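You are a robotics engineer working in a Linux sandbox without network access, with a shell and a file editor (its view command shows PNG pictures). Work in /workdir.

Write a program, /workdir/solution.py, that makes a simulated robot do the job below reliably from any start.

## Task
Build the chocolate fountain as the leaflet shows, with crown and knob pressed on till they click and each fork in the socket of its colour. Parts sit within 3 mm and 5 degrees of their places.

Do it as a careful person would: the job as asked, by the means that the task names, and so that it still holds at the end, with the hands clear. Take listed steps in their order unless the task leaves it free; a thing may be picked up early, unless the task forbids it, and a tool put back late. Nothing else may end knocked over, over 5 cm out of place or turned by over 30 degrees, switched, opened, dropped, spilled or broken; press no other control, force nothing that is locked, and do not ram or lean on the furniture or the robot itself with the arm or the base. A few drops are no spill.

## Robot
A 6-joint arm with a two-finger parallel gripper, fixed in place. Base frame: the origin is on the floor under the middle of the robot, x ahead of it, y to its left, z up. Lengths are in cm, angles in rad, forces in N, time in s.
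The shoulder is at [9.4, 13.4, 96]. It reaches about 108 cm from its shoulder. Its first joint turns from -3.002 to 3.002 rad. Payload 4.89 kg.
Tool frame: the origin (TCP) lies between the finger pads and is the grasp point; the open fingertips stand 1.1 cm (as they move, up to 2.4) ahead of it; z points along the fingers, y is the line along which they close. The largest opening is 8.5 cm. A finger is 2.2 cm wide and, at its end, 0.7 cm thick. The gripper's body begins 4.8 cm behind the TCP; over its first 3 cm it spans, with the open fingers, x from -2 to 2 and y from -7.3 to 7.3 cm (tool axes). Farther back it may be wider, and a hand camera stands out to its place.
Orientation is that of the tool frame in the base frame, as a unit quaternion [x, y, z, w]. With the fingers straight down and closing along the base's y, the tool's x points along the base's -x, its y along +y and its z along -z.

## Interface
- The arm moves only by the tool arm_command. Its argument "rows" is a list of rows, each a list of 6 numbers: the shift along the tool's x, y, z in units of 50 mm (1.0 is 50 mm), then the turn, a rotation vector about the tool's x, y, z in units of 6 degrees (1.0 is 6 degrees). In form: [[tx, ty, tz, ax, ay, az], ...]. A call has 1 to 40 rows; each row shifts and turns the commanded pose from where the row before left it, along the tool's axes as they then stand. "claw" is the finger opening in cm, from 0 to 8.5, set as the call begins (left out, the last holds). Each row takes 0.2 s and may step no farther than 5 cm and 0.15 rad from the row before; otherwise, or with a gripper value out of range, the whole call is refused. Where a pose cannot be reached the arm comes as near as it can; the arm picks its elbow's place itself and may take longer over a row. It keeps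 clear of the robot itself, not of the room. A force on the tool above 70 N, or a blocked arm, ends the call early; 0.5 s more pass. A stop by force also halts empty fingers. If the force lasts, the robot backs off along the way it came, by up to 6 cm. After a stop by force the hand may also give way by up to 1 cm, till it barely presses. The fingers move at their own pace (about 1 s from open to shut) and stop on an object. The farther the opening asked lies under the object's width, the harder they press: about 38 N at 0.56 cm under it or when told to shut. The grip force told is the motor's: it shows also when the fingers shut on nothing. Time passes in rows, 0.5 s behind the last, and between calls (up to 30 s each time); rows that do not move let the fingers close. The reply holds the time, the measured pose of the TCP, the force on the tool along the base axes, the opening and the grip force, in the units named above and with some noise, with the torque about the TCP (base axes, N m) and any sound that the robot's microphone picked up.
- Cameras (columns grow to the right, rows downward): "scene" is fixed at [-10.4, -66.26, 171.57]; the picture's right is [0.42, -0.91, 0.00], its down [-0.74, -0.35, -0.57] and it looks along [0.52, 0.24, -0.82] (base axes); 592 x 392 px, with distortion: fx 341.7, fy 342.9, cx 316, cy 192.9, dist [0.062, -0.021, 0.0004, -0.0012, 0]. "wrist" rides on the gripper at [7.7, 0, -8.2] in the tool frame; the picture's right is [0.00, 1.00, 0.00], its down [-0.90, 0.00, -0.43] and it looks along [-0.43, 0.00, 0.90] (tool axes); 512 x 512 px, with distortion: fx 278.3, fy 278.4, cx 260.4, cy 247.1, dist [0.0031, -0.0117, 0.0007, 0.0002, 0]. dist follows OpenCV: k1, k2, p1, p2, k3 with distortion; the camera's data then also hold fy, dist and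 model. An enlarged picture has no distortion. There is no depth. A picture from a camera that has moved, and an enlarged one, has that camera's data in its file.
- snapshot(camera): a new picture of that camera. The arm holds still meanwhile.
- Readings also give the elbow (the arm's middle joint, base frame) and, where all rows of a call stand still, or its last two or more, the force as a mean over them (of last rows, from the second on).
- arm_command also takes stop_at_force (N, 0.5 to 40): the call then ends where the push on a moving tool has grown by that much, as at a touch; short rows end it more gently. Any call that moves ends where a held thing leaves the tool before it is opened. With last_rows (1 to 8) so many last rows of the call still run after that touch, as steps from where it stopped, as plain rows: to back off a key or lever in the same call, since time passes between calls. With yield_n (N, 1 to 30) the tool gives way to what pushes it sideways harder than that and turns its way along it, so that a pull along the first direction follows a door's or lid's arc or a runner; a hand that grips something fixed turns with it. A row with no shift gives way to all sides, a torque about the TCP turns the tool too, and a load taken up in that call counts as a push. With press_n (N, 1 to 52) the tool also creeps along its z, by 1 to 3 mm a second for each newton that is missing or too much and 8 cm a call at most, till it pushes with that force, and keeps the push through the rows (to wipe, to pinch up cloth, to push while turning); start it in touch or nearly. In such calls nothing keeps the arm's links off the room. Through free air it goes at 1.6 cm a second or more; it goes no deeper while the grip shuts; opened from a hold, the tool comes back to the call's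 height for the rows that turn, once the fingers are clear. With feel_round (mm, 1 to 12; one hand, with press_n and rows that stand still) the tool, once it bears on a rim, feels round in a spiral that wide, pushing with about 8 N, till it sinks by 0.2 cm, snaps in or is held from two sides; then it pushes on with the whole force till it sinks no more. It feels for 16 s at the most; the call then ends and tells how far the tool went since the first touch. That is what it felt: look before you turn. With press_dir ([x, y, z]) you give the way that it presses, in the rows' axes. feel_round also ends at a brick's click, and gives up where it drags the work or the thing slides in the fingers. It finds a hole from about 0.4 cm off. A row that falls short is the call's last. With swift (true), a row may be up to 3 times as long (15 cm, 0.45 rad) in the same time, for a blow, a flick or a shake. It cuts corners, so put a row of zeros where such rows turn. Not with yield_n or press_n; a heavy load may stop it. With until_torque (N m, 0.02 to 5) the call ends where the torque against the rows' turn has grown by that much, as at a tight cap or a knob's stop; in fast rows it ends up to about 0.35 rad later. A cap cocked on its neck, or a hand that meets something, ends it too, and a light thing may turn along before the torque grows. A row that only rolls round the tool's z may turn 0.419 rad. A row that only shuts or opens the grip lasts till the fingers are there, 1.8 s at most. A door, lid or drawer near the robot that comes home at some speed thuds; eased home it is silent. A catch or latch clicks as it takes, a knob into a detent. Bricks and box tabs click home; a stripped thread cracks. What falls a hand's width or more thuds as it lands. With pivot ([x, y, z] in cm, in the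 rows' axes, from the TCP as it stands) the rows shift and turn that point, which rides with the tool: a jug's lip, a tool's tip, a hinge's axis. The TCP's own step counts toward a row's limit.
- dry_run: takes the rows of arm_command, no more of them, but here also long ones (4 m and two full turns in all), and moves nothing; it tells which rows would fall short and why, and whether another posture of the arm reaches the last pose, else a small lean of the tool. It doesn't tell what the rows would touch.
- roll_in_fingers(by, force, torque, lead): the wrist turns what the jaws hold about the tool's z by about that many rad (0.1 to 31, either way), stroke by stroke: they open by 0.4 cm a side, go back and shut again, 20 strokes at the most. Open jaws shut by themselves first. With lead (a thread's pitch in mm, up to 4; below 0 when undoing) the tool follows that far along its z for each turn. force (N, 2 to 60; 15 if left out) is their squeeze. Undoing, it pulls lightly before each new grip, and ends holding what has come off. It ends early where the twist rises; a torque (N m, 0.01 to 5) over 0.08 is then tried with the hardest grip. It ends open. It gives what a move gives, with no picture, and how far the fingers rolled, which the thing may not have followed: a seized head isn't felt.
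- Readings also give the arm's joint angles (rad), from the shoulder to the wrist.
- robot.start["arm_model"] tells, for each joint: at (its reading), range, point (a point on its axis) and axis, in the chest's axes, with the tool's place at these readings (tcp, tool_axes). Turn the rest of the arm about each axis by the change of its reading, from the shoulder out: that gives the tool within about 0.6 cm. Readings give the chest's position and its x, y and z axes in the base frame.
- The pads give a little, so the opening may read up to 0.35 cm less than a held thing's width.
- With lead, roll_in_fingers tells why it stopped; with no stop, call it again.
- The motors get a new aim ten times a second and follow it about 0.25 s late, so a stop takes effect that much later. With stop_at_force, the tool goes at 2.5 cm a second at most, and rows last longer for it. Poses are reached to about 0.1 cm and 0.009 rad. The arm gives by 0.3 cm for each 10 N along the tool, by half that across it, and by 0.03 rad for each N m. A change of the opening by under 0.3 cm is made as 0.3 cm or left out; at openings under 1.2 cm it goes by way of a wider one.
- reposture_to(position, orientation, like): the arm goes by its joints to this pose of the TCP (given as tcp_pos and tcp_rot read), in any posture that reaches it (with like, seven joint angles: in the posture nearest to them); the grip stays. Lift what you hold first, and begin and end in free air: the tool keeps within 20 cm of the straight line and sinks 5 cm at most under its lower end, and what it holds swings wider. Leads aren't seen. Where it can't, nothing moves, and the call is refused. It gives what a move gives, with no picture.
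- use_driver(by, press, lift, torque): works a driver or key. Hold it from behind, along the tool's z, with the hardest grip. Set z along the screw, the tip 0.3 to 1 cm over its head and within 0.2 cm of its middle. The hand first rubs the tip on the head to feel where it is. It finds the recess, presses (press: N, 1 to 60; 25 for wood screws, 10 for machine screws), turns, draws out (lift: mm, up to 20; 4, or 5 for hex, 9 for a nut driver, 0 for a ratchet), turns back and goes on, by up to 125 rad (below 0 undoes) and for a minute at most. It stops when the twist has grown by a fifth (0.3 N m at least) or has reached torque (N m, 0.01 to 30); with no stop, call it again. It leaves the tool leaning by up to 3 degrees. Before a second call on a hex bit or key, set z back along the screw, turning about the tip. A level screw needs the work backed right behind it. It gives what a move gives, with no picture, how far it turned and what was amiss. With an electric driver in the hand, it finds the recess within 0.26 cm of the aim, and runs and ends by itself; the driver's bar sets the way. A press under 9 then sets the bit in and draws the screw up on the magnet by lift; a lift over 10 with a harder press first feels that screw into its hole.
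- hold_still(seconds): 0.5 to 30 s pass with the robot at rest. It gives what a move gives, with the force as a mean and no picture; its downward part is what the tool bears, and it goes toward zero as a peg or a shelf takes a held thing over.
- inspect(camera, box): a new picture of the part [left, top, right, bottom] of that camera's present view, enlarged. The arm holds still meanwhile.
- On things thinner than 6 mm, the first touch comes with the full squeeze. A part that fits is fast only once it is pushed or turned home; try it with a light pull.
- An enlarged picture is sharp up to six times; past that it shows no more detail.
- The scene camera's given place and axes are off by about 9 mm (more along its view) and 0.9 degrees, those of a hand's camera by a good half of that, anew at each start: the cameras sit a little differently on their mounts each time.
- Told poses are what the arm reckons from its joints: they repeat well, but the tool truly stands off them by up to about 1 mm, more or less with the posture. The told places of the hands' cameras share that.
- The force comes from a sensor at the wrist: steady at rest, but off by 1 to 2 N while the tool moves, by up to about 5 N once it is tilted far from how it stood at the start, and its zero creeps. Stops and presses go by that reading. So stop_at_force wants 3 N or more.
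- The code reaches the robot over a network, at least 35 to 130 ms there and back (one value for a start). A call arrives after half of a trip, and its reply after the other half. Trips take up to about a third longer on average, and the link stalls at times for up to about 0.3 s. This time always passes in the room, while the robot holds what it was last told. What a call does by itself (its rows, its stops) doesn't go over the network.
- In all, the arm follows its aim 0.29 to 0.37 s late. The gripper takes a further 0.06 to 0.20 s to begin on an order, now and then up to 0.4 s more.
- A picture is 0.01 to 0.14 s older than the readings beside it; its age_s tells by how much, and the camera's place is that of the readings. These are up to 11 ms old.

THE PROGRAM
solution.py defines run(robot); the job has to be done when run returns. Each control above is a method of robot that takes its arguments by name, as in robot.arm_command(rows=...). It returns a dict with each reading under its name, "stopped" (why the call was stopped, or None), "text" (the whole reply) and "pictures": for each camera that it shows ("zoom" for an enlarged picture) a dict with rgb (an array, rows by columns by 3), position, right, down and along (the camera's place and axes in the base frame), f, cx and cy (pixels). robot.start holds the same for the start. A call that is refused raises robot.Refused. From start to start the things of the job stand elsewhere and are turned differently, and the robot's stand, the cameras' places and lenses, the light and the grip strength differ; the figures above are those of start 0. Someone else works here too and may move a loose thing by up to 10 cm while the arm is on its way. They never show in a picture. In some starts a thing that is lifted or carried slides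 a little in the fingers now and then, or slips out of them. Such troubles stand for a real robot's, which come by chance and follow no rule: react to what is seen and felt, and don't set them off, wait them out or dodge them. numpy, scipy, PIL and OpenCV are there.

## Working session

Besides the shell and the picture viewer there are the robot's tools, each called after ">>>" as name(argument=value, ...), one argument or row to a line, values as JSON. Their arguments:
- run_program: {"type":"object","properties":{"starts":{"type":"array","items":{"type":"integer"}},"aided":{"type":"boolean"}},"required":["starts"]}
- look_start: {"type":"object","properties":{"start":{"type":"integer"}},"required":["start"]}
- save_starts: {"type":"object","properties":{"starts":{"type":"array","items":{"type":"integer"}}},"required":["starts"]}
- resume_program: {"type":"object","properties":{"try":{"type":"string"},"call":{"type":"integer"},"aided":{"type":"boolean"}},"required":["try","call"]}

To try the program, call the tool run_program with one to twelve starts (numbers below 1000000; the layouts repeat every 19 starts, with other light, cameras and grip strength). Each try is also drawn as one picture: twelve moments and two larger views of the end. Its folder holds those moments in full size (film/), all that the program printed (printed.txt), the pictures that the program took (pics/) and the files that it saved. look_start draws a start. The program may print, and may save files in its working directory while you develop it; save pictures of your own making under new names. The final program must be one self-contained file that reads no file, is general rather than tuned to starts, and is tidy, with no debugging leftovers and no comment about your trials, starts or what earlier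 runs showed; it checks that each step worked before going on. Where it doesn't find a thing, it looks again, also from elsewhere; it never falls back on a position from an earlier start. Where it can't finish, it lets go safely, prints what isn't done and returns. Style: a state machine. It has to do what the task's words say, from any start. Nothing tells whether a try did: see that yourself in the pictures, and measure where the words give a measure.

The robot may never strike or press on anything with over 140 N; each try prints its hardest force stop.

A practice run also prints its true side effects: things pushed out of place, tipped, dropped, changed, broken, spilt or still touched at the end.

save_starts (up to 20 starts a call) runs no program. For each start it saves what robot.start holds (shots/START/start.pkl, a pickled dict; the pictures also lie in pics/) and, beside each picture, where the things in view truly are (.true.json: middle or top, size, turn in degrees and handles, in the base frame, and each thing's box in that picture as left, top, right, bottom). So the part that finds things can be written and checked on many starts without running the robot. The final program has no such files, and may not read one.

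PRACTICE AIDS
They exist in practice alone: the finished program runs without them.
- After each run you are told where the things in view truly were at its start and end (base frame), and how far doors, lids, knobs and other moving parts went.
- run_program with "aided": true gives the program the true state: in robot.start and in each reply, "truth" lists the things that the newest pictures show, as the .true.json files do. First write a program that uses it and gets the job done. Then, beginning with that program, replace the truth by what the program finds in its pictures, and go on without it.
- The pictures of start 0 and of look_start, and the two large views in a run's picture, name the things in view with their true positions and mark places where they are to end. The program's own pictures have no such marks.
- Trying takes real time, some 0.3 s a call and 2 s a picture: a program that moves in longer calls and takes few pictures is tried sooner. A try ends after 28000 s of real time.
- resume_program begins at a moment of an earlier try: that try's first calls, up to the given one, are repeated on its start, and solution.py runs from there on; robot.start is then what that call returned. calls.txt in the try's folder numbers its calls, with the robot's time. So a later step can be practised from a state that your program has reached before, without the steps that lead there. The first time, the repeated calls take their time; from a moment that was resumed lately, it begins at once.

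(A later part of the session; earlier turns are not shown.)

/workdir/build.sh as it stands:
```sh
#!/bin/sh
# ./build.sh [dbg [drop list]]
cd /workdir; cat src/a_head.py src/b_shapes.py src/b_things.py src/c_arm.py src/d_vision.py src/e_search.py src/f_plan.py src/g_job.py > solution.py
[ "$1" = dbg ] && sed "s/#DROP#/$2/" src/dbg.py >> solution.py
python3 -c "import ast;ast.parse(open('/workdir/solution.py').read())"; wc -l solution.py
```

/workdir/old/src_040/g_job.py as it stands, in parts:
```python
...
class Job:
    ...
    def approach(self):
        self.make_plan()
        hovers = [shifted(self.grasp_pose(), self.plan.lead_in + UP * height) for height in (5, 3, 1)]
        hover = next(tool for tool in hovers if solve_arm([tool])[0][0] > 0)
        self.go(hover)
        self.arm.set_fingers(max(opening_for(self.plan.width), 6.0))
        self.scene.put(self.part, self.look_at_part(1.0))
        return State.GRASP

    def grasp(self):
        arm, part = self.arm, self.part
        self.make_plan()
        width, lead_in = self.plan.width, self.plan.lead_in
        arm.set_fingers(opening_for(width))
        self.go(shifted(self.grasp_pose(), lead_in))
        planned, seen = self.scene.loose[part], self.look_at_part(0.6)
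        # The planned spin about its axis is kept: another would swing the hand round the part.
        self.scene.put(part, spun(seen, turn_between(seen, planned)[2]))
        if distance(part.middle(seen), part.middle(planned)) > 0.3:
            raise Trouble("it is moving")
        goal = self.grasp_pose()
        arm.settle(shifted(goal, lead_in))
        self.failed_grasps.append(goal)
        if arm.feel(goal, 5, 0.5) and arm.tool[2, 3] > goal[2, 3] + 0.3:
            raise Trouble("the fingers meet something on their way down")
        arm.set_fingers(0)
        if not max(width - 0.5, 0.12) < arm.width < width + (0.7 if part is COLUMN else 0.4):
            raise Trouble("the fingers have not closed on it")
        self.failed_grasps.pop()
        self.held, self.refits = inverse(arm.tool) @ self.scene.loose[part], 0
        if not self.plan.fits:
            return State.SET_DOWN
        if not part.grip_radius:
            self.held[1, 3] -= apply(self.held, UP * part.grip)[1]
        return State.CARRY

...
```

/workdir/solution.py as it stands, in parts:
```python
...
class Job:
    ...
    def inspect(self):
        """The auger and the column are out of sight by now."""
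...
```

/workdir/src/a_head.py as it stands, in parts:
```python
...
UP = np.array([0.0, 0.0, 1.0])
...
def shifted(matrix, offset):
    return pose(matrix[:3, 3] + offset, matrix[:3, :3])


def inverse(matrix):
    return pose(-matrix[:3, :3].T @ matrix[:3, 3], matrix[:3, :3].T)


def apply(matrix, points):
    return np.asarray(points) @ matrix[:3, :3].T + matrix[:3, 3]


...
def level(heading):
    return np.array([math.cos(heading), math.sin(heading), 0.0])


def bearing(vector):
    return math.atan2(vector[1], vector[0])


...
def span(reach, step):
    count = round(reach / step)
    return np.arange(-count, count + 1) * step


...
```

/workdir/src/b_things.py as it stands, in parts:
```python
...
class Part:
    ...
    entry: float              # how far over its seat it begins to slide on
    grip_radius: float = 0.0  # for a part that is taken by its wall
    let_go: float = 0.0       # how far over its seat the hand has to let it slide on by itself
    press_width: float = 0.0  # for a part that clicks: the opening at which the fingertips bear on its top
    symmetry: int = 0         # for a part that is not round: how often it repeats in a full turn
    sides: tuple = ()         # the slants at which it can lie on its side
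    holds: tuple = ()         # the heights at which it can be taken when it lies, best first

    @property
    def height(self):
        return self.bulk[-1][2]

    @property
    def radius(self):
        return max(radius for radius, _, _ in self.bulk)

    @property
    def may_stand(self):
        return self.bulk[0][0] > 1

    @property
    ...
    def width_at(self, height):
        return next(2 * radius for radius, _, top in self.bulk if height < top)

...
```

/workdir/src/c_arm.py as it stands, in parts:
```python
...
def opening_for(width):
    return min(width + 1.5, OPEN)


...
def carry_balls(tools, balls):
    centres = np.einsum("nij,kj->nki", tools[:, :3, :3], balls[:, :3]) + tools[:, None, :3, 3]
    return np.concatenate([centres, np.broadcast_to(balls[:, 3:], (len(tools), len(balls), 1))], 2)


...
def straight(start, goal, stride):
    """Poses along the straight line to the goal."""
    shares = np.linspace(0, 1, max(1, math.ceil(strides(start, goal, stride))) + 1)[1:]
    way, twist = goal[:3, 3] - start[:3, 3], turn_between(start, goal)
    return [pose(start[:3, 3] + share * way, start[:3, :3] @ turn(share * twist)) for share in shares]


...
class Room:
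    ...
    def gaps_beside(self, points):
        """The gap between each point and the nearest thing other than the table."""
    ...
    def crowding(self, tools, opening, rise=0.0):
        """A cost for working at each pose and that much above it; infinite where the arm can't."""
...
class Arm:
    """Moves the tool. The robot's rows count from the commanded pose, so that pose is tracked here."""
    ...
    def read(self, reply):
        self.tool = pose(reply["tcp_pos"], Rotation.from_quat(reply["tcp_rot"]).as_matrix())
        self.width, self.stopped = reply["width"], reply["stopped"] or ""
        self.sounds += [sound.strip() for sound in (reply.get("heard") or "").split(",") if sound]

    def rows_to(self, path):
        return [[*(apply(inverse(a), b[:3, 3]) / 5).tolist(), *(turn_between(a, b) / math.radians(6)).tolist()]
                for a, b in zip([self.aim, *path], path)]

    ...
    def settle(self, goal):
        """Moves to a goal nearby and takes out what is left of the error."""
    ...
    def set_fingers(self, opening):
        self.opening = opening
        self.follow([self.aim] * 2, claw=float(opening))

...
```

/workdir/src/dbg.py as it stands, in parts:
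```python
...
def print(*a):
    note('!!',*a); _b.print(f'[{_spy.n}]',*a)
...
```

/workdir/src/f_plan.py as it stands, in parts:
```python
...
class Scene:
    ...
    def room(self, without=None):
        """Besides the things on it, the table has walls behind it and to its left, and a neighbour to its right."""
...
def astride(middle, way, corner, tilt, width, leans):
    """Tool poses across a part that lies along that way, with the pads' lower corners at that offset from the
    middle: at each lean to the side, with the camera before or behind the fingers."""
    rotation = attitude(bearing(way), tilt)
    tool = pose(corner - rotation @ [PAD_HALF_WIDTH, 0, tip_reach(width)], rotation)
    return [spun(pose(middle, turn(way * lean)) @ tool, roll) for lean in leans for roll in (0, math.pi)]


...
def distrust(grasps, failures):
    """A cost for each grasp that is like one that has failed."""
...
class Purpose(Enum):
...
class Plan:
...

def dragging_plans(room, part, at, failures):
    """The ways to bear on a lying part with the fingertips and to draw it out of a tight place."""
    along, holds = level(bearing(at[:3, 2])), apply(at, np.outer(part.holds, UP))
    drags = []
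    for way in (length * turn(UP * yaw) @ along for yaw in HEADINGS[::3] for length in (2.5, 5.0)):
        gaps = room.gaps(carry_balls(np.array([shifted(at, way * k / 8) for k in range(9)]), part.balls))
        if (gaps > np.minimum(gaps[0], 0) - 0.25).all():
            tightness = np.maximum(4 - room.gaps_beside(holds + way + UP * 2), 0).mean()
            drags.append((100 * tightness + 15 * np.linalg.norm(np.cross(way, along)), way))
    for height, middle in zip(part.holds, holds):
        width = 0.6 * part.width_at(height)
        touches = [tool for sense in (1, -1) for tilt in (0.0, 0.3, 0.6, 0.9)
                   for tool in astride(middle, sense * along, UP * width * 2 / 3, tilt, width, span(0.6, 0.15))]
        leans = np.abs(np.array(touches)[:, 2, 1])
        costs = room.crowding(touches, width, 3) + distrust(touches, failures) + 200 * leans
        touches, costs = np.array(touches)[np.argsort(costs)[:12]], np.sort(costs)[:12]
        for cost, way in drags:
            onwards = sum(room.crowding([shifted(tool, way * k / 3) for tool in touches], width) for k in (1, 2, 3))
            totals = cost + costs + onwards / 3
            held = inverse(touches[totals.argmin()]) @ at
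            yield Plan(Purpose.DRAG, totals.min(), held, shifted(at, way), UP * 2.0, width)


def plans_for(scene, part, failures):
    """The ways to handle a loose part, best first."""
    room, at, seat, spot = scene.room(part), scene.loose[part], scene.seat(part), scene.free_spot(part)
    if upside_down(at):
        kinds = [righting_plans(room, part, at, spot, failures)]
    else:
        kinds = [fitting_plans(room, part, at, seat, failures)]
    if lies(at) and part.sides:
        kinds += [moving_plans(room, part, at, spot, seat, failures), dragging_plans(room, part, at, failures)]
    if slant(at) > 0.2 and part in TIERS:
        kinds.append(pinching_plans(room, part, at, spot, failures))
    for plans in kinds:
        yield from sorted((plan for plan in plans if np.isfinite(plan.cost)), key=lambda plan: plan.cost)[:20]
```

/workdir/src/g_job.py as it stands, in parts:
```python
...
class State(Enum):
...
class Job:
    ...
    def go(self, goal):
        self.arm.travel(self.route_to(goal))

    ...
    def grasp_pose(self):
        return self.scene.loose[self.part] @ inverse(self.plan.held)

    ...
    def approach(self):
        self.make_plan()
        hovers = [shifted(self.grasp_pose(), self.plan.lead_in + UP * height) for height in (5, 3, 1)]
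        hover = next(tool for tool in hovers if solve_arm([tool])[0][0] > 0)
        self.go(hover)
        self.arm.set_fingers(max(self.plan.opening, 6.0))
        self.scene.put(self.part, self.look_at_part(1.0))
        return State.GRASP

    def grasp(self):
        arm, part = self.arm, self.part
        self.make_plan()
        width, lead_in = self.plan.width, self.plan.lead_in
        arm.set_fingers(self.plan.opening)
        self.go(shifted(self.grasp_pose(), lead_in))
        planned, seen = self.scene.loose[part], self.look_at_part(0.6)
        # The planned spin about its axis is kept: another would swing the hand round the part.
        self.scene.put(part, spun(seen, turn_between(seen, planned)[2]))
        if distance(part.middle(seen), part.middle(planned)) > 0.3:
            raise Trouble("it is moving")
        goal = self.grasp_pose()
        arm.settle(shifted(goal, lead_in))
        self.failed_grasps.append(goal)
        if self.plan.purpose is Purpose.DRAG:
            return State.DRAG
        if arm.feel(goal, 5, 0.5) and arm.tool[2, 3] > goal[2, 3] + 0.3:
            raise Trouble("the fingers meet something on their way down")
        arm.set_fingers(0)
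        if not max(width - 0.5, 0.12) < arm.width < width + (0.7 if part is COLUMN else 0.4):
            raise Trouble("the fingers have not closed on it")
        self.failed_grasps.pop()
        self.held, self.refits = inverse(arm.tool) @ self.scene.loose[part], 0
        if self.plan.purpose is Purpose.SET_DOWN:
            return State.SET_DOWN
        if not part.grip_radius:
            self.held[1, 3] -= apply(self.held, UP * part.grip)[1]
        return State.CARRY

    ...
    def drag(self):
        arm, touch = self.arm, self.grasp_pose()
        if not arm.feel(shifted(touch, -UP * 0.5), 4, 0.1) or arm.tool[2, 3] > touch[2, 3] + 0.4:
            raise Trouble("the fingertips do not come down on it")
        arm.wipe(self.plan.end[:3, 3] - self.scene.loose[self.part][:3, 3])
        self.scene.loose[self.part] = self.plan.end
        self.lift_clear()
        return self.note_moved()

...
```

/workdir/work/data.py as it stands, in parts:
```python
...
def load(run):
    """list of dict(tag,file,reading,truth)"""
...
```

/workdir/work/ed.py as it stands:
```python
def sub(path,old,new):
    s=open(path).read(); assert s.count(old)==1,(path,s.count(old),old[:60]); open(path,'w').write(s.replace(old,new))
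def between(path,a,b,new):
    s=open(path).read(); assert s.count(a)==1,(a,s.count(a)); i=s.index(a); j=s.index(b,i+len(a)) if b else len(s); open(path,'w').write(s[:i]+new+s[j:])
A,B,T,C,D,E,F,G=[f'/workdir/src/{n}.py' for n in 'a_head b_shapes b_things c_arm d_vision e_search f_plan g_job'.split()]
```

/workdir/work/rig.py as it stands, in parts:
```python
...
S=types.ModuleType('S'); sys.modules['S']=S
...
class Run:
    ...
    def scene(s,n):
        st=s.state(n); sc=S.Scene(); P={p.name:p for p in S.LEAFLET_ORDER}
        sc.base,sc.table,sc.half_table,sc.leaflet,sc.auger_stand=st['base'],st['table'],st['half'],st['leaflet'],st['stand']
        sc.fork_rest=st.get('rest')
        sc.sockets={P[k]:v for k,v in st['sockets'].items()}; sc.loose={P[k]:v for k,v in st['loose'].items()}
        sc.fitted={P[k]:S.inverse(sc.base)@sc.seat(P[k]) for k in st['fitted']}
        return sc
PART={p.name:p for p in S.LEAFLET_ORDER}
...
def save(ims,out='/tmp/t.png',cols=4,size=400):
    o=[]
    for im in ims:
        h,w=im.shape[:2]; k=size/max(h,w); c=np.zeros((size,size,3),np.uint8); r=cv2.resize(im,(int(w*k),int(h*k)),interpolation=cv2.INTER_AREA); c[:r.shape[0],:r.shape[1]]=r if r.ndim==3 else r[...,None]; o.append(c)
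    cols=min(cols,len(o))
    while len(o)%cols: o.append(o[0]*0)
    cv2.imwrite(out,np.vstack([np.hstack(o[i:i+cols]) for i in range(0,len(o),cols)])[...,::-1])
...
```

```bash
cd /workdir; cat > /tmp/p.py <<'EOF'
import pickle,sys,numpy as np
for run in sys.argv[1:]:
    L=pickle.load(open(f'runs/{run}/log.pkl','rb'))
    for l in L:
        if l['tag'].startswith('drag'): print(l['n'],l['call'],l['rows'],l['tcp_pos'],l['wrist_force'],l['width'],l.get('heard'),(l.get('stopped') or '')[:80], {k:v for k,v in l['args'].items() if k!='press_dir'})
EOF
python3 /tmp/p.py 041_start174 042_start170; grep -A22 "DRAG BLUE" runs/042_start170/log.txt | grep -v "search fallen"; python3 - <<'EOF'
import pickle
for s in pickle.load(open('/workdir/runs/041_start174/states.pkl','rb'))[3:7]: print(s['state'],s['loose']['red fork'][:3,2:].T.round(2).tolist())
EOF
```

```text
33 arm_command 26 [46.45, -42.84, 77.57] [1.9, -0.5, 0.5] 0.69 None stopped in row 25: the force on the tool changed by as much as was asked; the co {'stop_at_force': 4}
34 arm_command 22 [46.9, -38.19, 76.37] [0.7, -4.8, 5.9] 0.69 thud  {'press_n': 6, 'stop_at_force': 15}
35 arm_command 4 [46.88, -38.01, 79.06] [1.3, 0.0, -1.4] 0.69 None  {}
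36 hold_still 0 [46.88, -38.01, 79.06] [1.4, 0.0, -1.2] 0.69 None  {'seconds': 1.5}
198 arm_command 25 [39.16, -41.27, 79.13] [-0.1, -0.3, 0.9] 0.71 None stopped in row 25: the force on the tool changed by as much as was asked; the co {'stop_at_force': 4}
199 arm_command 22 [38.73, -36.17, 77.56] [0.0, -0.6, 0.0] 0.71 None  {'press_n': 6, 'stop_at_force': 15}
200 arm_command 5 [38.74, -36.18, 81.51] [0.2, -0.4, -0.4] 0.71 None  {}
201 hold_still 0 [38.74, -36.19, 81.52] [0.0, 0.0, -0.6] 0.71 None  {'seconds': 1.5}
[197 1110s] DRAG BLUE FORK cpu 295
[198 1116s]     stop stopped in row 25: the force on the tool changed by as much  [39.16, -41.27, 79.13] [-0.1, -0.3, 0.9] 0.71 
[201 1124s] SEARCH BLUE FORK cpu 295
[211 1137s]    search blue fork 0.63 398 [37.17, -39.72, 76.0] 90.0 
[211 1137s] EXAMINE BLUE FORK cpu 308
[223 1165s]    examined blue fork 0.86 545 [37.31, -39.92, 75.63] 101.6 
[223 1165s] APPROACH BLUE FORK cpu 310
[224 1165s]    plan FIT 3.13 tilt 34 roll [0.18, 0.44] spin -90
[227 1179s]    look blue fork 0.94 127 [37.22, -39.95, 75.63] 101.6 
[227 1179s] GRASP BLUE FORK cpu 312
[228 1179s]    plan FIT 3.35 tilt 34 roll [0.17, 0.44] spin -90
[231 1184s]    look blue fork 0.95 121 [37.22, -39.95, 75.63] 101.6 
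[234 1189s] CARRY BLUE FORK cpu 314
[236 1197s] ALIGN BLUE FORK cpu 314
[238 1197s]    held blue fork 0.89 99 [38.19, -50.92, 90.86] 0.3 
[238 1197s]      moved [-0.13, 0.13, 0.08]
[241 1200s] FIT BLUE FORK cpu 315
[242 1205s]     stop stopped in row 19: the force on the tool changed by as much  [37.01, -52.2, 83.92] [0.1, 1.6, 0.6] 1.29 
[242 1205s]    lowered True [-0.09, 0.11, -0.06] 1.29
[244 1208s] VERIFY BLUE FORK cpu 315
grasp [[-0.45, 0.89, -0.0], [51.38, -52.51, 74.71]]
drag [[-0.45, 0.89, -0.0], [51.31, -52.4, 74.71]]
search [[-0.45, 0.89, -0.0], [51.67, -47.52, 74.71]]
examine [[-0.84, 0.54, 0.01], [56.62, -48.28, 74.57]]
```

```bash
cd /workdir; cat > /tmp/e4.py <<'EOF'
import sys; sys.path.insert(0,'work')
from ed import *
between(F,'def dragging_plans(','def plans_for(','''def dragging_plans(room, part, at, failures):
    """The ways to bear on a lying part with the fingertips and to draw it lengthwise out of a tight place."""
    along, holds = level(bearing(at[:3, 2])), apply(at, np.outer(part.holds, UP))
    for way in np.outer([-5.0, -2.5, 2.5, 5.0], along):
        gaps = room.gaps(carry_balls(np.array([shifted(at, way * k / 8) for k in range(9)]), part.balls))
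        if (gaps < np.minimum(gaps[0], 0) - 0.25).any():
            continue
        tightness = np.maximum(4 - room.gaps_beside(holds + way + UP * 2), 0).min()
        for height, middle in zip(part.holds, holds):
            width = 0.6 * part.width_at(height)
            touches = [tool for sense in (1, -1) for tilt in (0.05, 0.3, 0.6, 0.9)
                       for tool in astride(middle, sense * along, UP * width * 2 / 3, tilt, width, span(0.6, 0.15))]
            costs = room.crowding(touches, width, 3) + distrust(touches, failures)
            costs += sum(room.crowding([shifted(tool, way * k / 3) for tool in touches], width) for k in (1, 2, 3)) / 3
            costs += 200 * np.abs(np.array(touches)[:, 2, 1]) + 100 * tightness + 10 * abs(height - part.holds[0])
            for k in np.argsort(costs)[:2]:
                yield Plan(Purpose.DRAG, costs[k], inverse(touches[k]) @ at, shifted(at, way), UP * 2.0, width)


''')
sub(F,'''
    @property
    def opening(self):
        return self.width if self.purpose is Purpose.DRAG else opening_for(self.width)
''','')
sub(G,'arm.set_fingers(self.plan.opening)\n','arm.set_fingers(opening_for(width))\n')
sub(G,'''        if self.plan.purpose is Purpose.DRAG:
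            return State.DRAG
''','')
sub(G,'''        width, lead_in = self.plan.width, self.plan.lead_in
''','''        if self.plan.purpose is Purpose.DRAG:
            return State.DRAG
        width, lead_in = self.plan.width, self.plan.lead_in
''')
sub(G,'max(self.plan.opening, 6.0)','max(opening_for(self.plan.width), 6.0)')
sub(G,'''        arm, touch = self.arm, self.grasp_pose()
''','''        arm, touch = self.arm, self.grasp_pose()
        arm.set_fingers(self.plan.width)
        self.go(shifted(touch, self.plan.lead_in))
        arm.settle(shifted(touch, self.plan.lead_in))
        self.failed_grasps.append(touch)
''')
EOF
python3 /tmp/e4.py; cat > /tmp/q.py <<'EOF'
import sys,time; sys.path.insert(0,'work')
from rig import *
np.set_printoptions(precision=2,suppress=True,linewidth=200)
for run,name in [('040_start170','blue fork'),('040_start174','red fork')]:
    r=Run(run); part=PART[name]; st=[s for s in r.states if s['state']=='approach' and s['part']==name][1]; sc=r.scene(st['n']); at=sc.loose[part]; b=S.inverse(sc.base)
    print(run,st['n'],(b@at)[:3,3],S.apply(b@at,S.UP*10.6)); t=time.process_time()
    plans=list(S.plans_for(sc,part,[])); print(len(plans),round(time.process_time()-t))
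    seen={}
    for p in plans:
        seen[p.purpose]=seen.get(p.purpose,0)+1
        if seen[p.purpose]>5: continue
        g=at@S.inverse(p.held); print('  ',p.purpose.name,round(p.cost),'height %.1f'%S.apply(S.inverse(p.held),S.UP*2.4)[2],'z',b[:3,:3]@g[:3,2],'lean %.2f'%g[2,1],'way',b[:3,:3]@(p.end-at)[:3,3])
EOF
python3 /tmp/q.py; ./build.sh dbg "RESUME=('040_start174',369,'red fork')"
```

```text
040_start170 365 [3.79 6.91 2.49] [12.44  0.78  2.68]
7 21
   DRAG 202 height 9.5 z [-0.29 -0.49 -0.82] lean 0.56 way [ 4.08 -2.89  0.  ]
   DRAG 215 height 9.4 z [-0.07 -0.61 -0.79] lean 0.56 way [ 4.08 -2.89  0.  ]
   DRAG 219 height 10.4 z [ 0.19 -0.71 -0.68] lean 0.56 way [ 4.08 -2.89  0.  ]
   DRAG 391 height 8.6 z [-0.73 -0.05 -0.68] lean 0.56 way [ 2.04 -1.45  0.  ]
   DRAG 393 height 8.6 z [-0.73 -0.05 -0.68] lean -0.56 way [ 2.04 -1.45  0.  ]
040_start174 391 [-2.23 -9.41  0.69] [  7.82 -12.77   0.66]
20 12
   DRAG 64 height 8.9 z [-0.74  0.25 -0.62] lean 0.00 way [ 4.74 -1.58  0.  ]
   DRAG 68 height 10.6 z [ 0.05 -0.02 -1.  ] lean 0.00 way [ 4.74 -1.58  0.  ]
   DRAG 73 height 7.8 z [-0.74  0.25 -0.62] lean 0.00 way [ 4.74 -1.58  0.  ]
   DRAG 84 height 7.8 z [-0.71  0.34 -0.61] lean -0.15 way [ 4.74 -1.58  0.  ]
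   DRAG 93 height 6.4 z [-0.71  0.34 -0.61] lean -0.15 way [ 4.74 -1.58  0.  ]
2101 solution.py
```

>>> resume_program(
  try="040_start174",
  call=373,
)

```text
start 174: the program ran to its end; ended at 838 s after 92 calls; force stops 0; side effects: none; picture: runs/043_start174/film.png
truly, at the start (base frame, cm): fountain base middle [41.3, -55.8, 77.5], turned -135.0 degrees; fountain basin middle [69.1, -46.5, 75.7], turned -113.0 degrees; auger middle [27.8, -66.3, 81.0], turned -99.0 degrees; fountain column middle [23.1, -76.0, 81.1], turned -39.0 degrees; large tier middle [50.0, -84.5, 75.2], turned 167.0 degrees; medium tier middle [83.0, -33.5, 75.2], turned -90.0 degrees; small tier middle [97.9, -24.2, 75.2], turned 2.0 degrees; green dipping fork middle [58.3, -26.5, 76.0], turned -156.0 degrees; red dipping fork middle [54.6, -28.1, 76.0], turned -156.0 degrees; blue dipping fork middle [51.0, -29.8, 76.0], turned -156.0 degrees; yellow dipping fork middle [47.2, -31.5, 76.0], turned -156.0 degrees; fountain crown middle [67.9, -10.5, 75.1], turned 4.0 degrees; speed knob middle [80.4, -7.8, 74.9], turned 146.0 degrees; fork rest middle [52.8, -29.2, 74.9], turned -156.0 degrees
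truly, at the end (base frame, cm): fountain base middle [41.4, -55.8, 77.5], turned -135.0 degrees; fountain basin middle [43.4, -57.7, 80.2], turned -137.0 degrees; auger middle [43.3, -57.7, 85.6], turned -135.0 degrees; fountain column middle [43.3, -57.7, 85.9], turned -12.0 degrees; large tier middle [43.3, -57.8, 83.8], turned 176.0 degrees; medium tier middle [43.4, -57.8, 87.0], turned -105.0 degrees; small tier middle [43.3, -57.8, 90.0], turned -39.0 degrees; green dipping fork middle [32.5, -54.2, 81.7], turned 42.0 degrees; red dipping fork middle [45.0, -46.9, 81.7], turned 134.0 degrees; blue dipping fork middle [32.5, -59.5, 81.7], turned 140.0 degrees; yellow dipping fork middle [39.8, -47.0, 81.7], turned -21.0 degrees; fountain crown middle [43.3, -57.7, 93.3], turned -40.0 degrees; speed knob middle [35.8, -50.3, 76.9], turned 72.0 degrees; fork rest middle [52.8, -29.2, 74.9], turned -156.0 degrees
[92] The fountain is built.
```

```bash
cd /workdir; grep -v "search fallen" runs/043_start174/log.txt | head -24; python3 /tmp/p.py 043_start174
```

```text
[0 0s] SEARCH RED FORK cpu 1
[9 648s]    search red fork 0.71 385 [49.13, -47.62, 76.0] 90.0 
[9 648s] EXAMINE RED FORK cpu 10
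[21 677s]    examined red fork 0.85 384 [49.07, -47.88, 74.68] 90.2 
[21 677s] APPROACH RED FORK cpu 12
[22 677s]    plan DRAG 63.65 tilt 52 roll [0.06, 0.07] spin -15
[25 701s]    look red fork 0.97 118 [49.04, -47.8, 74.68] 90.2 
[25 701s] GRASP RED FORK cpu 25
[26 701s]    plan DRAG 63.25 tilt 52 roll [0.06, 0.06] spin -14
[26 701s] DRAG RED FORK cpu 38
[31 726s]     stop stopped in row 25: the force on the tool changed by as much  [46.58, -42.89, 77.52] [1.9, 0.4, 0.5] 0.69 
[34 735s] SEARCH RED FORK cpu 38
[44 749s]    search red fork 0.61 384 [52.28, -45.79, 76.0] 90.0 
[44 749s]    seated red fork 0.53 275 [44.96, -46.57, 81.64] 1.5 
[44 749s]      off [0.03, 0.39, -0.06]
[44 749s]    stuck red fork 0.0 291 [45.05, -46.48, 82.11] 8.7 
[44 749s] EXAMINE RED FORK cpu 47
[56 776s]    examined red fork 0.85 514 [52.56, -45.97, 74.69] 89.9 
[56 776s] APPROACH RED FORK cpu 49
[57 776s]    plan FIT 10.27 tilt 34 roll [-0.08, -1.49] spin 90
[60 785s]    look red fork 0.97 123 [52.45, -45.96, 74.69] 89.9 
[60 785s] GRASP RED FORK cpu 50
[61 785s]    plan FIT 11.23 tilt 34 roll [-0.08, -1.49] spin 90
[64 789s]    look red fork 0.96 118 [52.43, -45.9, 74.69] 89.9 
27 arm_command 2 [46.68, -43.05, 84.61] [1.0, 0.1, -0.8] 0.69 None  {'claw': 0.78}
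28 arm_command 7 [46.67, -43.02, 79.63] [1.7, -0.3, -0.9] 0.69 None  {}
29 arm_command 2 [46.67, -43.03, 79.64] [1.6, -0.2, -0.6] 0.69 None  {}
30 arm_command 2 [46.64, -42.96, 79.63] [1.2, -0.1, -1.2] 0.69 None  {}
31 arm_command 26 [46.58, -42.89, 77.52] [1.9, 0.4, 0.5] 0.69 None stopped in row 25: the force on the tool changed by as much as was asked; the co {'stop_at_force': 4}
32 arm_command 22 [44.41, -38.61, 76.33] [4.4, -5.6, 8.4] 0.69 None  {'press_n': 6, 'stop_at_force': 15}
33 arm_command 4 [44.38, -38.46, 78.94] [1.4, 0.1, -1.3] 0.69 None  {}
34 hold_still 0 [44.39, -38.47, 78.95] [1.4, 0.0, -1.3] 0.69 None  {'seconds': 1.5}
```

```bash
cd /workdir; sed -n '400,408p' runs/043_start174/calls.txt; head -3 runs/043_start174/calls.txt; cat src/a_head.py src/b_shapes.py src/b_things.py src/c_arm.py > solution.py; cat >> solution.py <<'EOF'
def run(robot):
    arm=Arm(robot); print(arm.tool[:3,3]); way=np.array([-0.45,0.89,0])
    robot.inspect(camera='wrist',box=[156,150,356,400])
    for k in range(6):
        r=robot.arm_command(rows=arm.rows_to([arm.aim]*3+straight(arm.aim,shifted(arm.aim,way*0.6),0.3)),press_n=6,press_dir=(-UP@arm.tool[:3,:3]).tolist())
        arm.read(r); arm.aim=arm.tool.copy(); print(r['tcp_pos'],r['wrist_force'],r['width'],r.get('heard'))
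        robot.inspect(camera='wrist',box=[156,150,356,400])
EOF
```

```text
400 716.2 s arm_command
401 718.4 s arm_command
402 719.6 s arm_command
403 720.8 s arm_command
404 726.4 s arm_command
405 731.6 s arm_command
406 733.2 s arm_command
407 735.3 s hold_still
408 737.7 s arm_command
1 1.6 s arm_command
2 1.7 s dry_run
3 5.1 s arm_command
```

>>> resume_program(
  try="043_start174",
  call=404,
)

```text
start 174: the program ran to its end; ended at 738 s after 13 calls; force stops 0; side effects: none; picture: runs/044_start174/film.png
truly, at the start (base frame, cm): fountain base middle [41.3, -55.8, 77.5], turned -135.0 degrees; fountain basin middle [69.1, -46.5, 75.7], turned -113.0 degrees; auger middle [27.8, -66.3, 81.0], turned -99.0 degrees; fountain column middle [23.1, -76.0, 81.1], turned -39.0 degrees; large tier middle [50.0, -84.5, 75.2], turned 167.0 degrees; medium tier middle [83.0, -33.5, 75.2], turned -90.0 degrees; small tier middle [97.9, -24.2, 75.2], turned 2.0 degrees; green dipping fork middle [58.3, -26.5, 76.0], turned -156.0 degrees; red dipping fork middle [54.6, -28.1, 76.0], turned -156.0 degrees; blue dipping fork middle [51.0, -29.8, 76.0], turned -156.0 degrees; yellow dipping fork middle [47.2, -31.5, 76.0], turned -156.0 degrees; fountain crown middle [67.9, -10.5, 75.1], turned 4.0 degrees; speed knob middle [80.4, -7.8, 74.9], turned 146.0 degrees; fork rest middle [52.8, -29.2, 74.9], turned -156.0 degrees
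truly, at the end (base frame, cm): fountain base middle [41.4, -55.8, 77.5], turned -135.0 degrees; fountain basin middle [43.4, -57.7, 80.2], turned -137.0 degrees; fountain column middle [43.3, -57.7, 85.9], turned -12.0 degrees; large tier middle [43.3, -57.8, 83.8], turned 176.0 degrees; medium tier middle [43.4, -57.8, 87.0], turned -105.0 degrees; small tier middle [43.3, -57.8, 90.0], turned -39.0 degrees; green dipping fork middle [32.5, -54.2, 81.7], turned 42.0 degrees; red dipping fork middle [63.0, -36.5, 74.7], turned -139.0 degrees; blue dipping fork middle [32.5, -59.5, 81.7], turned 140.0 degrees; yellow dipping fork middle [39.8, -47.0, 81.7], turned -21.0 degrees; fountain crown middle [43.3, -57.7, 93.3], turned -40.0 degrees; speed knob middle [35.8, -50.3, 76.9], turned 72.0 degrees; fork rest middle [52.8, -29.2, 74.9], turned -156.0 degrees; auger stand middle [27.8, -66.3, 75.2], turned -99.0 degrees
[ 46.58 -42.9   77.51]
[46.36, -42.33, 77.43] [3.5, 0.3, 5.9] 0.75 None
[46.03, -41.77, 77.29] [2.2, 0.4, 1.7] 0.75 None
[45.73, -41.25, 76.95] [1.4, -0.1, -0.9] 0.69 None
[45.62, -41.04, 76.34] [4.9, -6.7, 10.0] 0.69 None
[45.29, -40.33, 76.34] [3.3, -3.9, 5.3] 0.69 None
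[44.99, -39.84, 76.35] [3.3, -4.5, 6.1] 0.69 None
```

```bash
cd /workdir; cat > /tmp/v.py <<'EOF'
import sys; sys.path.insert(0,'work')
from rig import *
fs=sorted(f for f in glob.glob(f'runs/{sys.argv[1]}/pics/*zoom*.png'))
save([cv2.imread(f)[...,::-1] for f in fs],cols=4,size=400)
EOF
python3 /tmp/v.py 044_start174
```

```text
(no output)
```

View /tmp/t.png

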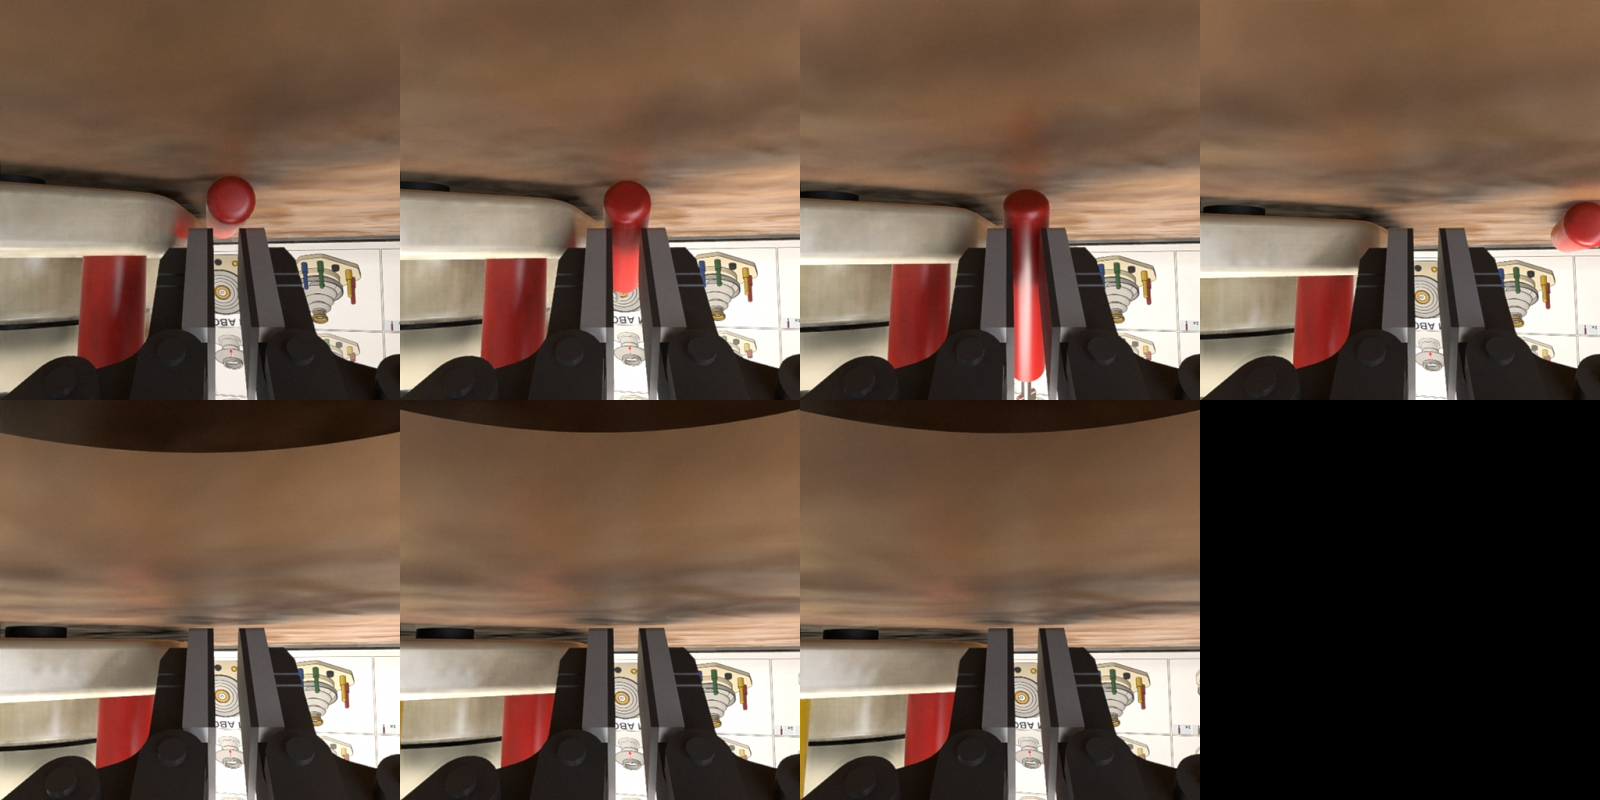

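```bash
cd /workdir; cat > /tmp/e5.py <<'EOF'
import sys; sys.path.insert(0,'work')
from ed import *
sub(F,'''            costs += 200 * np.abs(np.array(touches)[:, 2, 1]) + 100 * tightness + 10 * abs(height - part.holds[0])
''','''            costs += 200 * np.abs(np.array(touches)[:, 2, 1]) + 100 * tightness
            costs += 25 * (height - part.holds[0]) ** 2  # borne on near an end, it would tip up
''')
EOF
python3 /tmp/e5.py; python3 /tmp/q.py; ./build.sh dbg "RESUME=('040_start174',369,'red fork')"
```

```text
040_start170 365 [3.79 6.91 2.49] [12.44  0.78  2.68]
7 20
   DRAG 234 height 9.5 z [-0.29 -0.49 -0.82] lean 0.56 way [ 4.08 -2.89  0.  ]
   DRAG 248 height 9.4 z [-0.07 -0.61 -0.79] lean 0.56 way [ 4.08 -2.89  0.  ]
   DRAG 344 height 10.4 z [ 0.19 -0.71 -0.68] lean 0.56 way [ 4.08 -2.89  0.  ]
   DRAG 444 height 7.8 z [-0.84  0.17 -0.51] lean 0.56 way [ 2.04 -1.45  0.  ]
   DRAG 446 height 7.8 z [-0.84  0.17 -0.51] lean -0.56 way [ 2.04 -1.45  0.  ]
040_start174 391 [-2.23 -9.41  0.69] [  7.82 -12.77   0.66]
20 13
   DRAG 93 height 6.4 z [-0.71  0.34 -0.61] lean -0.15 way [ 4.74 -1.58  0.  ]
   DRAG 94 height 8.1 z [ 0.37  0.17 -0.91] lean -0.30 way [ 4.74 -1.58  0.  ]
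   DRAG 105 height 7.8 z [-0.74  0.25 -0.62] lean 0.00 way [ 4.74 -1.58  0.  ]
   DRAG 116 height 7.8 z [-0.71  0.34 -0.61] lean -0.15 way [ 4.74 -1.58  0.  ]
   DRAG 145 height 6.7 z [ 0.37  0.17 -0.91] lean -0.30 way [ 4.74 -1.58  0.  ]
2102 solution.py
```

>>> resume_program(
  try="040_start174",
  call=373,
)

```text
start 174: the program ran to its end; ended at 842 s after 96 calls; force stops 0; side effects: none; picture: runs/045_start174/film.png
truly, at the start (base frame, cm): fountain base middle [41.3, -55.8, 77.5], turned -135.0 degrees; fountain basin middle [69.1, -46.5, 75.7], turned -113.0 degrees; auger middle [27.8, -66.3, 81.0], turned -99.0 degrees; fountain column middle [23.1, -76.0, 81.1], turned -39.0 degrees; large tier middle [50.0, -84.5, 75.2], turned 167.0 degrees; medium tier middle [83.0, -33.5, 75.2], turned -90.0 degrees; small tier middle [97.9, -24.2, 75.2], turned 2.0 degrees; green dipping fork middle [58.3, -26.5, 76.0], turned -156.0 degrees; red dipping fork middle [54.6, -28.1, 76.0], turned -156.0 degrees; blue dipping fork middle [51.0, -29.8, 76.0], turned -156.0 degrees; yellow dipping fork middle [47.2, -31.5, 76.0], turned -156.0 degrees; fountain crown middle [67.9, -10.5, 75.1], turned 4.0 degrees; speed knob middle [80.4, -7.8, 74.9], turned 146.0 degrees; fork rest middle [52.8, -29.2, 74.9], turned -156.0 degrees
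truly, at the end (base frame, cm): fountain base middle [41.4, -55.8, 77.5], turned -135.0 degrees; fountain basin middle [43.4, -57.7, 80.2], turned -137.0 degrees; auger middle [43.3, -57.7, 85.6], turned -135.0 degrees; fountain column middle [43.3, -57.7, 85.9], turned -12.0 degrees; large tier middle [43.3, -57.8, 83.8], turned 176.0 degrees; medium tier middle [43.4, -57.8, 87.0], turned -105.0 degrees; small tier middle [43.3, -57.8, 90.0], turned -39.0 degrees; green dipping fork middle [32.5, -54.2, 81.7], turned 42.0 degrees; red dipping fork middle [45.0, -46.9, 81.7], turned 112.0 degrees; blue dipping fork middle [32.5, -59.5, 81.7], turned 140.0 degrees; yellow dipping fork middle [39.8, -47.0, 81.7], turned -21.0 degrees; fountain crown middle [43.3, -57.7, 93.3], turned -40.0 degrees; speed knob middle [35.8, -50.3, 76.9], turned 72.0 degrees; fork rest middle [52.8, -29.2, 74.9], turned -156.0 degrees
[96] The fountain is built.
```

```bash
cd /workdir; grep -v "search fallen" runs/045_start174/log.txt | head -24; python3 /tmp/p.py 045_start174
```

```text
[0 0s] SEARCH RED FORK cpu 0
[9 648s]    search red fork 0.73 385 [49.14, -47.57, 76.0] 90.0 
[9 648s] EXAMINE RED FORK cpu 9
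[21 676s]    examined red fork 0.77 401 [49.09, -47.87, 74.61] 95.1 
[21 676s] APPROACH RED FORK cpu 11
[22 676s]    plan DRAG 97.41 tilt 24 roll [0.26, 0.27] spin -14
[25 697s]    look red fork 0.97 125 [49.07, -47.9, 74.61] 95.1 
[25 697s] GRASP RED FORK cpu 24
[26 697s]    plan DRAG 151.12 tilt 24 roll [0.24, 0.25] spin -13
[26 697s] DRAG RED FORK cpu 38
[31 726s]     stop stopped in row 24: the force on the tool changed by as much  [49.64, -46.83, 77.59] [0.6, -2.1, -0.6] 0.69 
[34 735s] SEARCH RED FORK cpu 38
[44 747s]    search red fork 0.67 387 [46.71, -43.8, 76.0] 90.0 
[44 747s]    seated red fork 0.51 284 [44.89, -46.61, 81.75] 0.9 
[44 747s]      off [-0.03, 0.35, 0.05]
[44 747s]    stuck red fork 0.0 322 [44.95, -46.7, 83.76] 8.2 
[44 747s] EXAMINE RED FORK cpu 48
[56 774s]    examined red fork 0.85 463 [46.87, -43.93, 74.68] 89.9 
[56 774s] APPROACH RED FORK cpu 50
[57 774s]    plan FIT 30.99 tilt 34 roll [0.1, -0.5] spin 40
[60 784s]    look red fork 0.98 123 [46.8, -43.82, 74.68] 89.9 
[60 784s] GRASP RED FORK cpu 51
[61 784s]    plan FIT 30.89 tilt 34 roll [0.09, -0.5] spin 40
[64 788s]    look red fork 0.97 117 [46.77, -43.78, 74.68] 89.9 
27 arm_command 2 [49.05, -45.57, 84.54] [-0.1, -2.0, -0.8] 0.69 None  {'claw': 0.78}
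28 arm_command 23 [49.55, -46.83, 79.72] [0.8, -2.2, -0.8] 0.69 None  {}
29 arm_command 2 [49.55, -46.83, 79.73] [0.6, -2.3, -0.5] 0.69 None  {}
30 arm_command 2 [49.55, -46.84, 79.63] [0.4, -1.9, -0.8] 0.69 None  {}
31 arm_command 25 [49.64, -46.83, 77.59] [0.6, -2.1, -0.6] 0.69 None stopped in row 24: the force on the tool changed by as much as was asked; the co {'stop_at_force': 4}
32 arm_command 22 [47.33, -42.6, 77.47] [1.1, -5.8, 5.5] 0.81 None  {'press_n': 6, 'stop_at_force': 15}
33 arm_command 4 [47.23, -42.41, 80.13] [0.4, -2.2, -0.7] 0.69 None  {}
34 hold_still 0 [47.23, -42.41, 80.12] [0.4, -2.1, -0.8] 0.69 None  {'seconds': 1.5}
```

```bash
cd /workdir && ./build.sh dbg && wc -l solution.py src/*.py && awk 'length>120' src/[a-g]*.py | head && cat build.sh
```

```text
2102 solution.py
  2102 solution.py
   115 src/a_head.py
   130 src/b_shapes.py
   165 src/b_things.py
   269 src/c_arm.py
   228 src/d_vision.py
    96 src/dbg.py
   330 src/e_search.py
   303 src/f_plan.py
   466 src/g_job.py
  4204 total
        s._r=robot; s.start=robot.start; s.Refused=robot.Refused; s.log=[]; s.n=0; s.truth={t['name']:t for t in robot.start.get('truth',[])}; s.t=0; s.tag=''
            s.log.append(dict(n=s.n,call=name,tag=s.tag,args={a:b for a,b in k.items() if a!='rows'},rows=len(k.get('rows',[])),**{a:b for a,b in rep.items() if a not in('pictures',)}))
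            if rep.get('stopped') and name!='dry_run': note('    stop',rep['stopped'][:60],np.array(rep['tcp_pos']),np.array(rep['wrist_force']),rep['width'],rep.get('heard',''))
    _b.print(f'[{_spy.n} {_spy.t:.0f}s]',*[np.round(x,2).tolist() if isinstance(x,np.ndarray) else round(float(x),2) if isinstance(x,float) else x for x in a],file=_file)
    return next((t for n,t in _spy.truth.items() if n.replace('fountain ','').replace('dipping ','').replace('speed ','')==part.name),None)
        _states.append(dict(n=_spy.n,state=name,part=s.part and s.part.name,mount=s.camera.mount,base=s.scene.base,held=s.held,loose={p.name:a for p,a in s.scene.loose.items()},fitted=[p.name for p in s.scene.fitted],table=s.scene.table,half=s.scene.half_table,leaflet=s.scene.leaflet,stand=s.scene.auger_stand,rest=s.scene.fork_rest,aim=s.arm.aim,sockets={p.name:a for p,a in s.scene.sockets.items()}))
def _m(label,part,m): note('  ',label,part.name,m.support,m.points,*((part.middle(m.at),round(math.degrees(slant(m.at)),1)) if m.at is not None else ()),_err(part,m.at))
_wrap(globals(),'fit_held',lambda r,p,part,e,*a,**k:(_m('held',part,r),note('     moved',part.middle(r.at)-part.middle(e))))
_wrap(globals(),'fit_resting',lambda r,ps,part,*a,**k:_m('look',part,r) if _spy.tag.split()[0] in('approach','grasp') else None)
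_wrap(Job,'fit_seated',lambda r,s,ps,part:(_m('seated',part,r),note('     off',part.middle(r.at)-part.middle(s.scene.seat(part)))))
#!/bin/sh
# ./build.sh [dbg [drop list]]
cd /workdir; cat src/a_head.py src/b_shapes.py src/b_things.py src/c_arm.py src/d_vision.py src/e_search.py src/f_plan.py src/g_job.py > solution.py
[ "$1" = dbg ] && sed "s/#DROP#/$2/" src/dbg.py >> solution.py
python3 -c "import ast;ast.parse(open('/workdir/solution.py').read())"; wc -l solution.py
```

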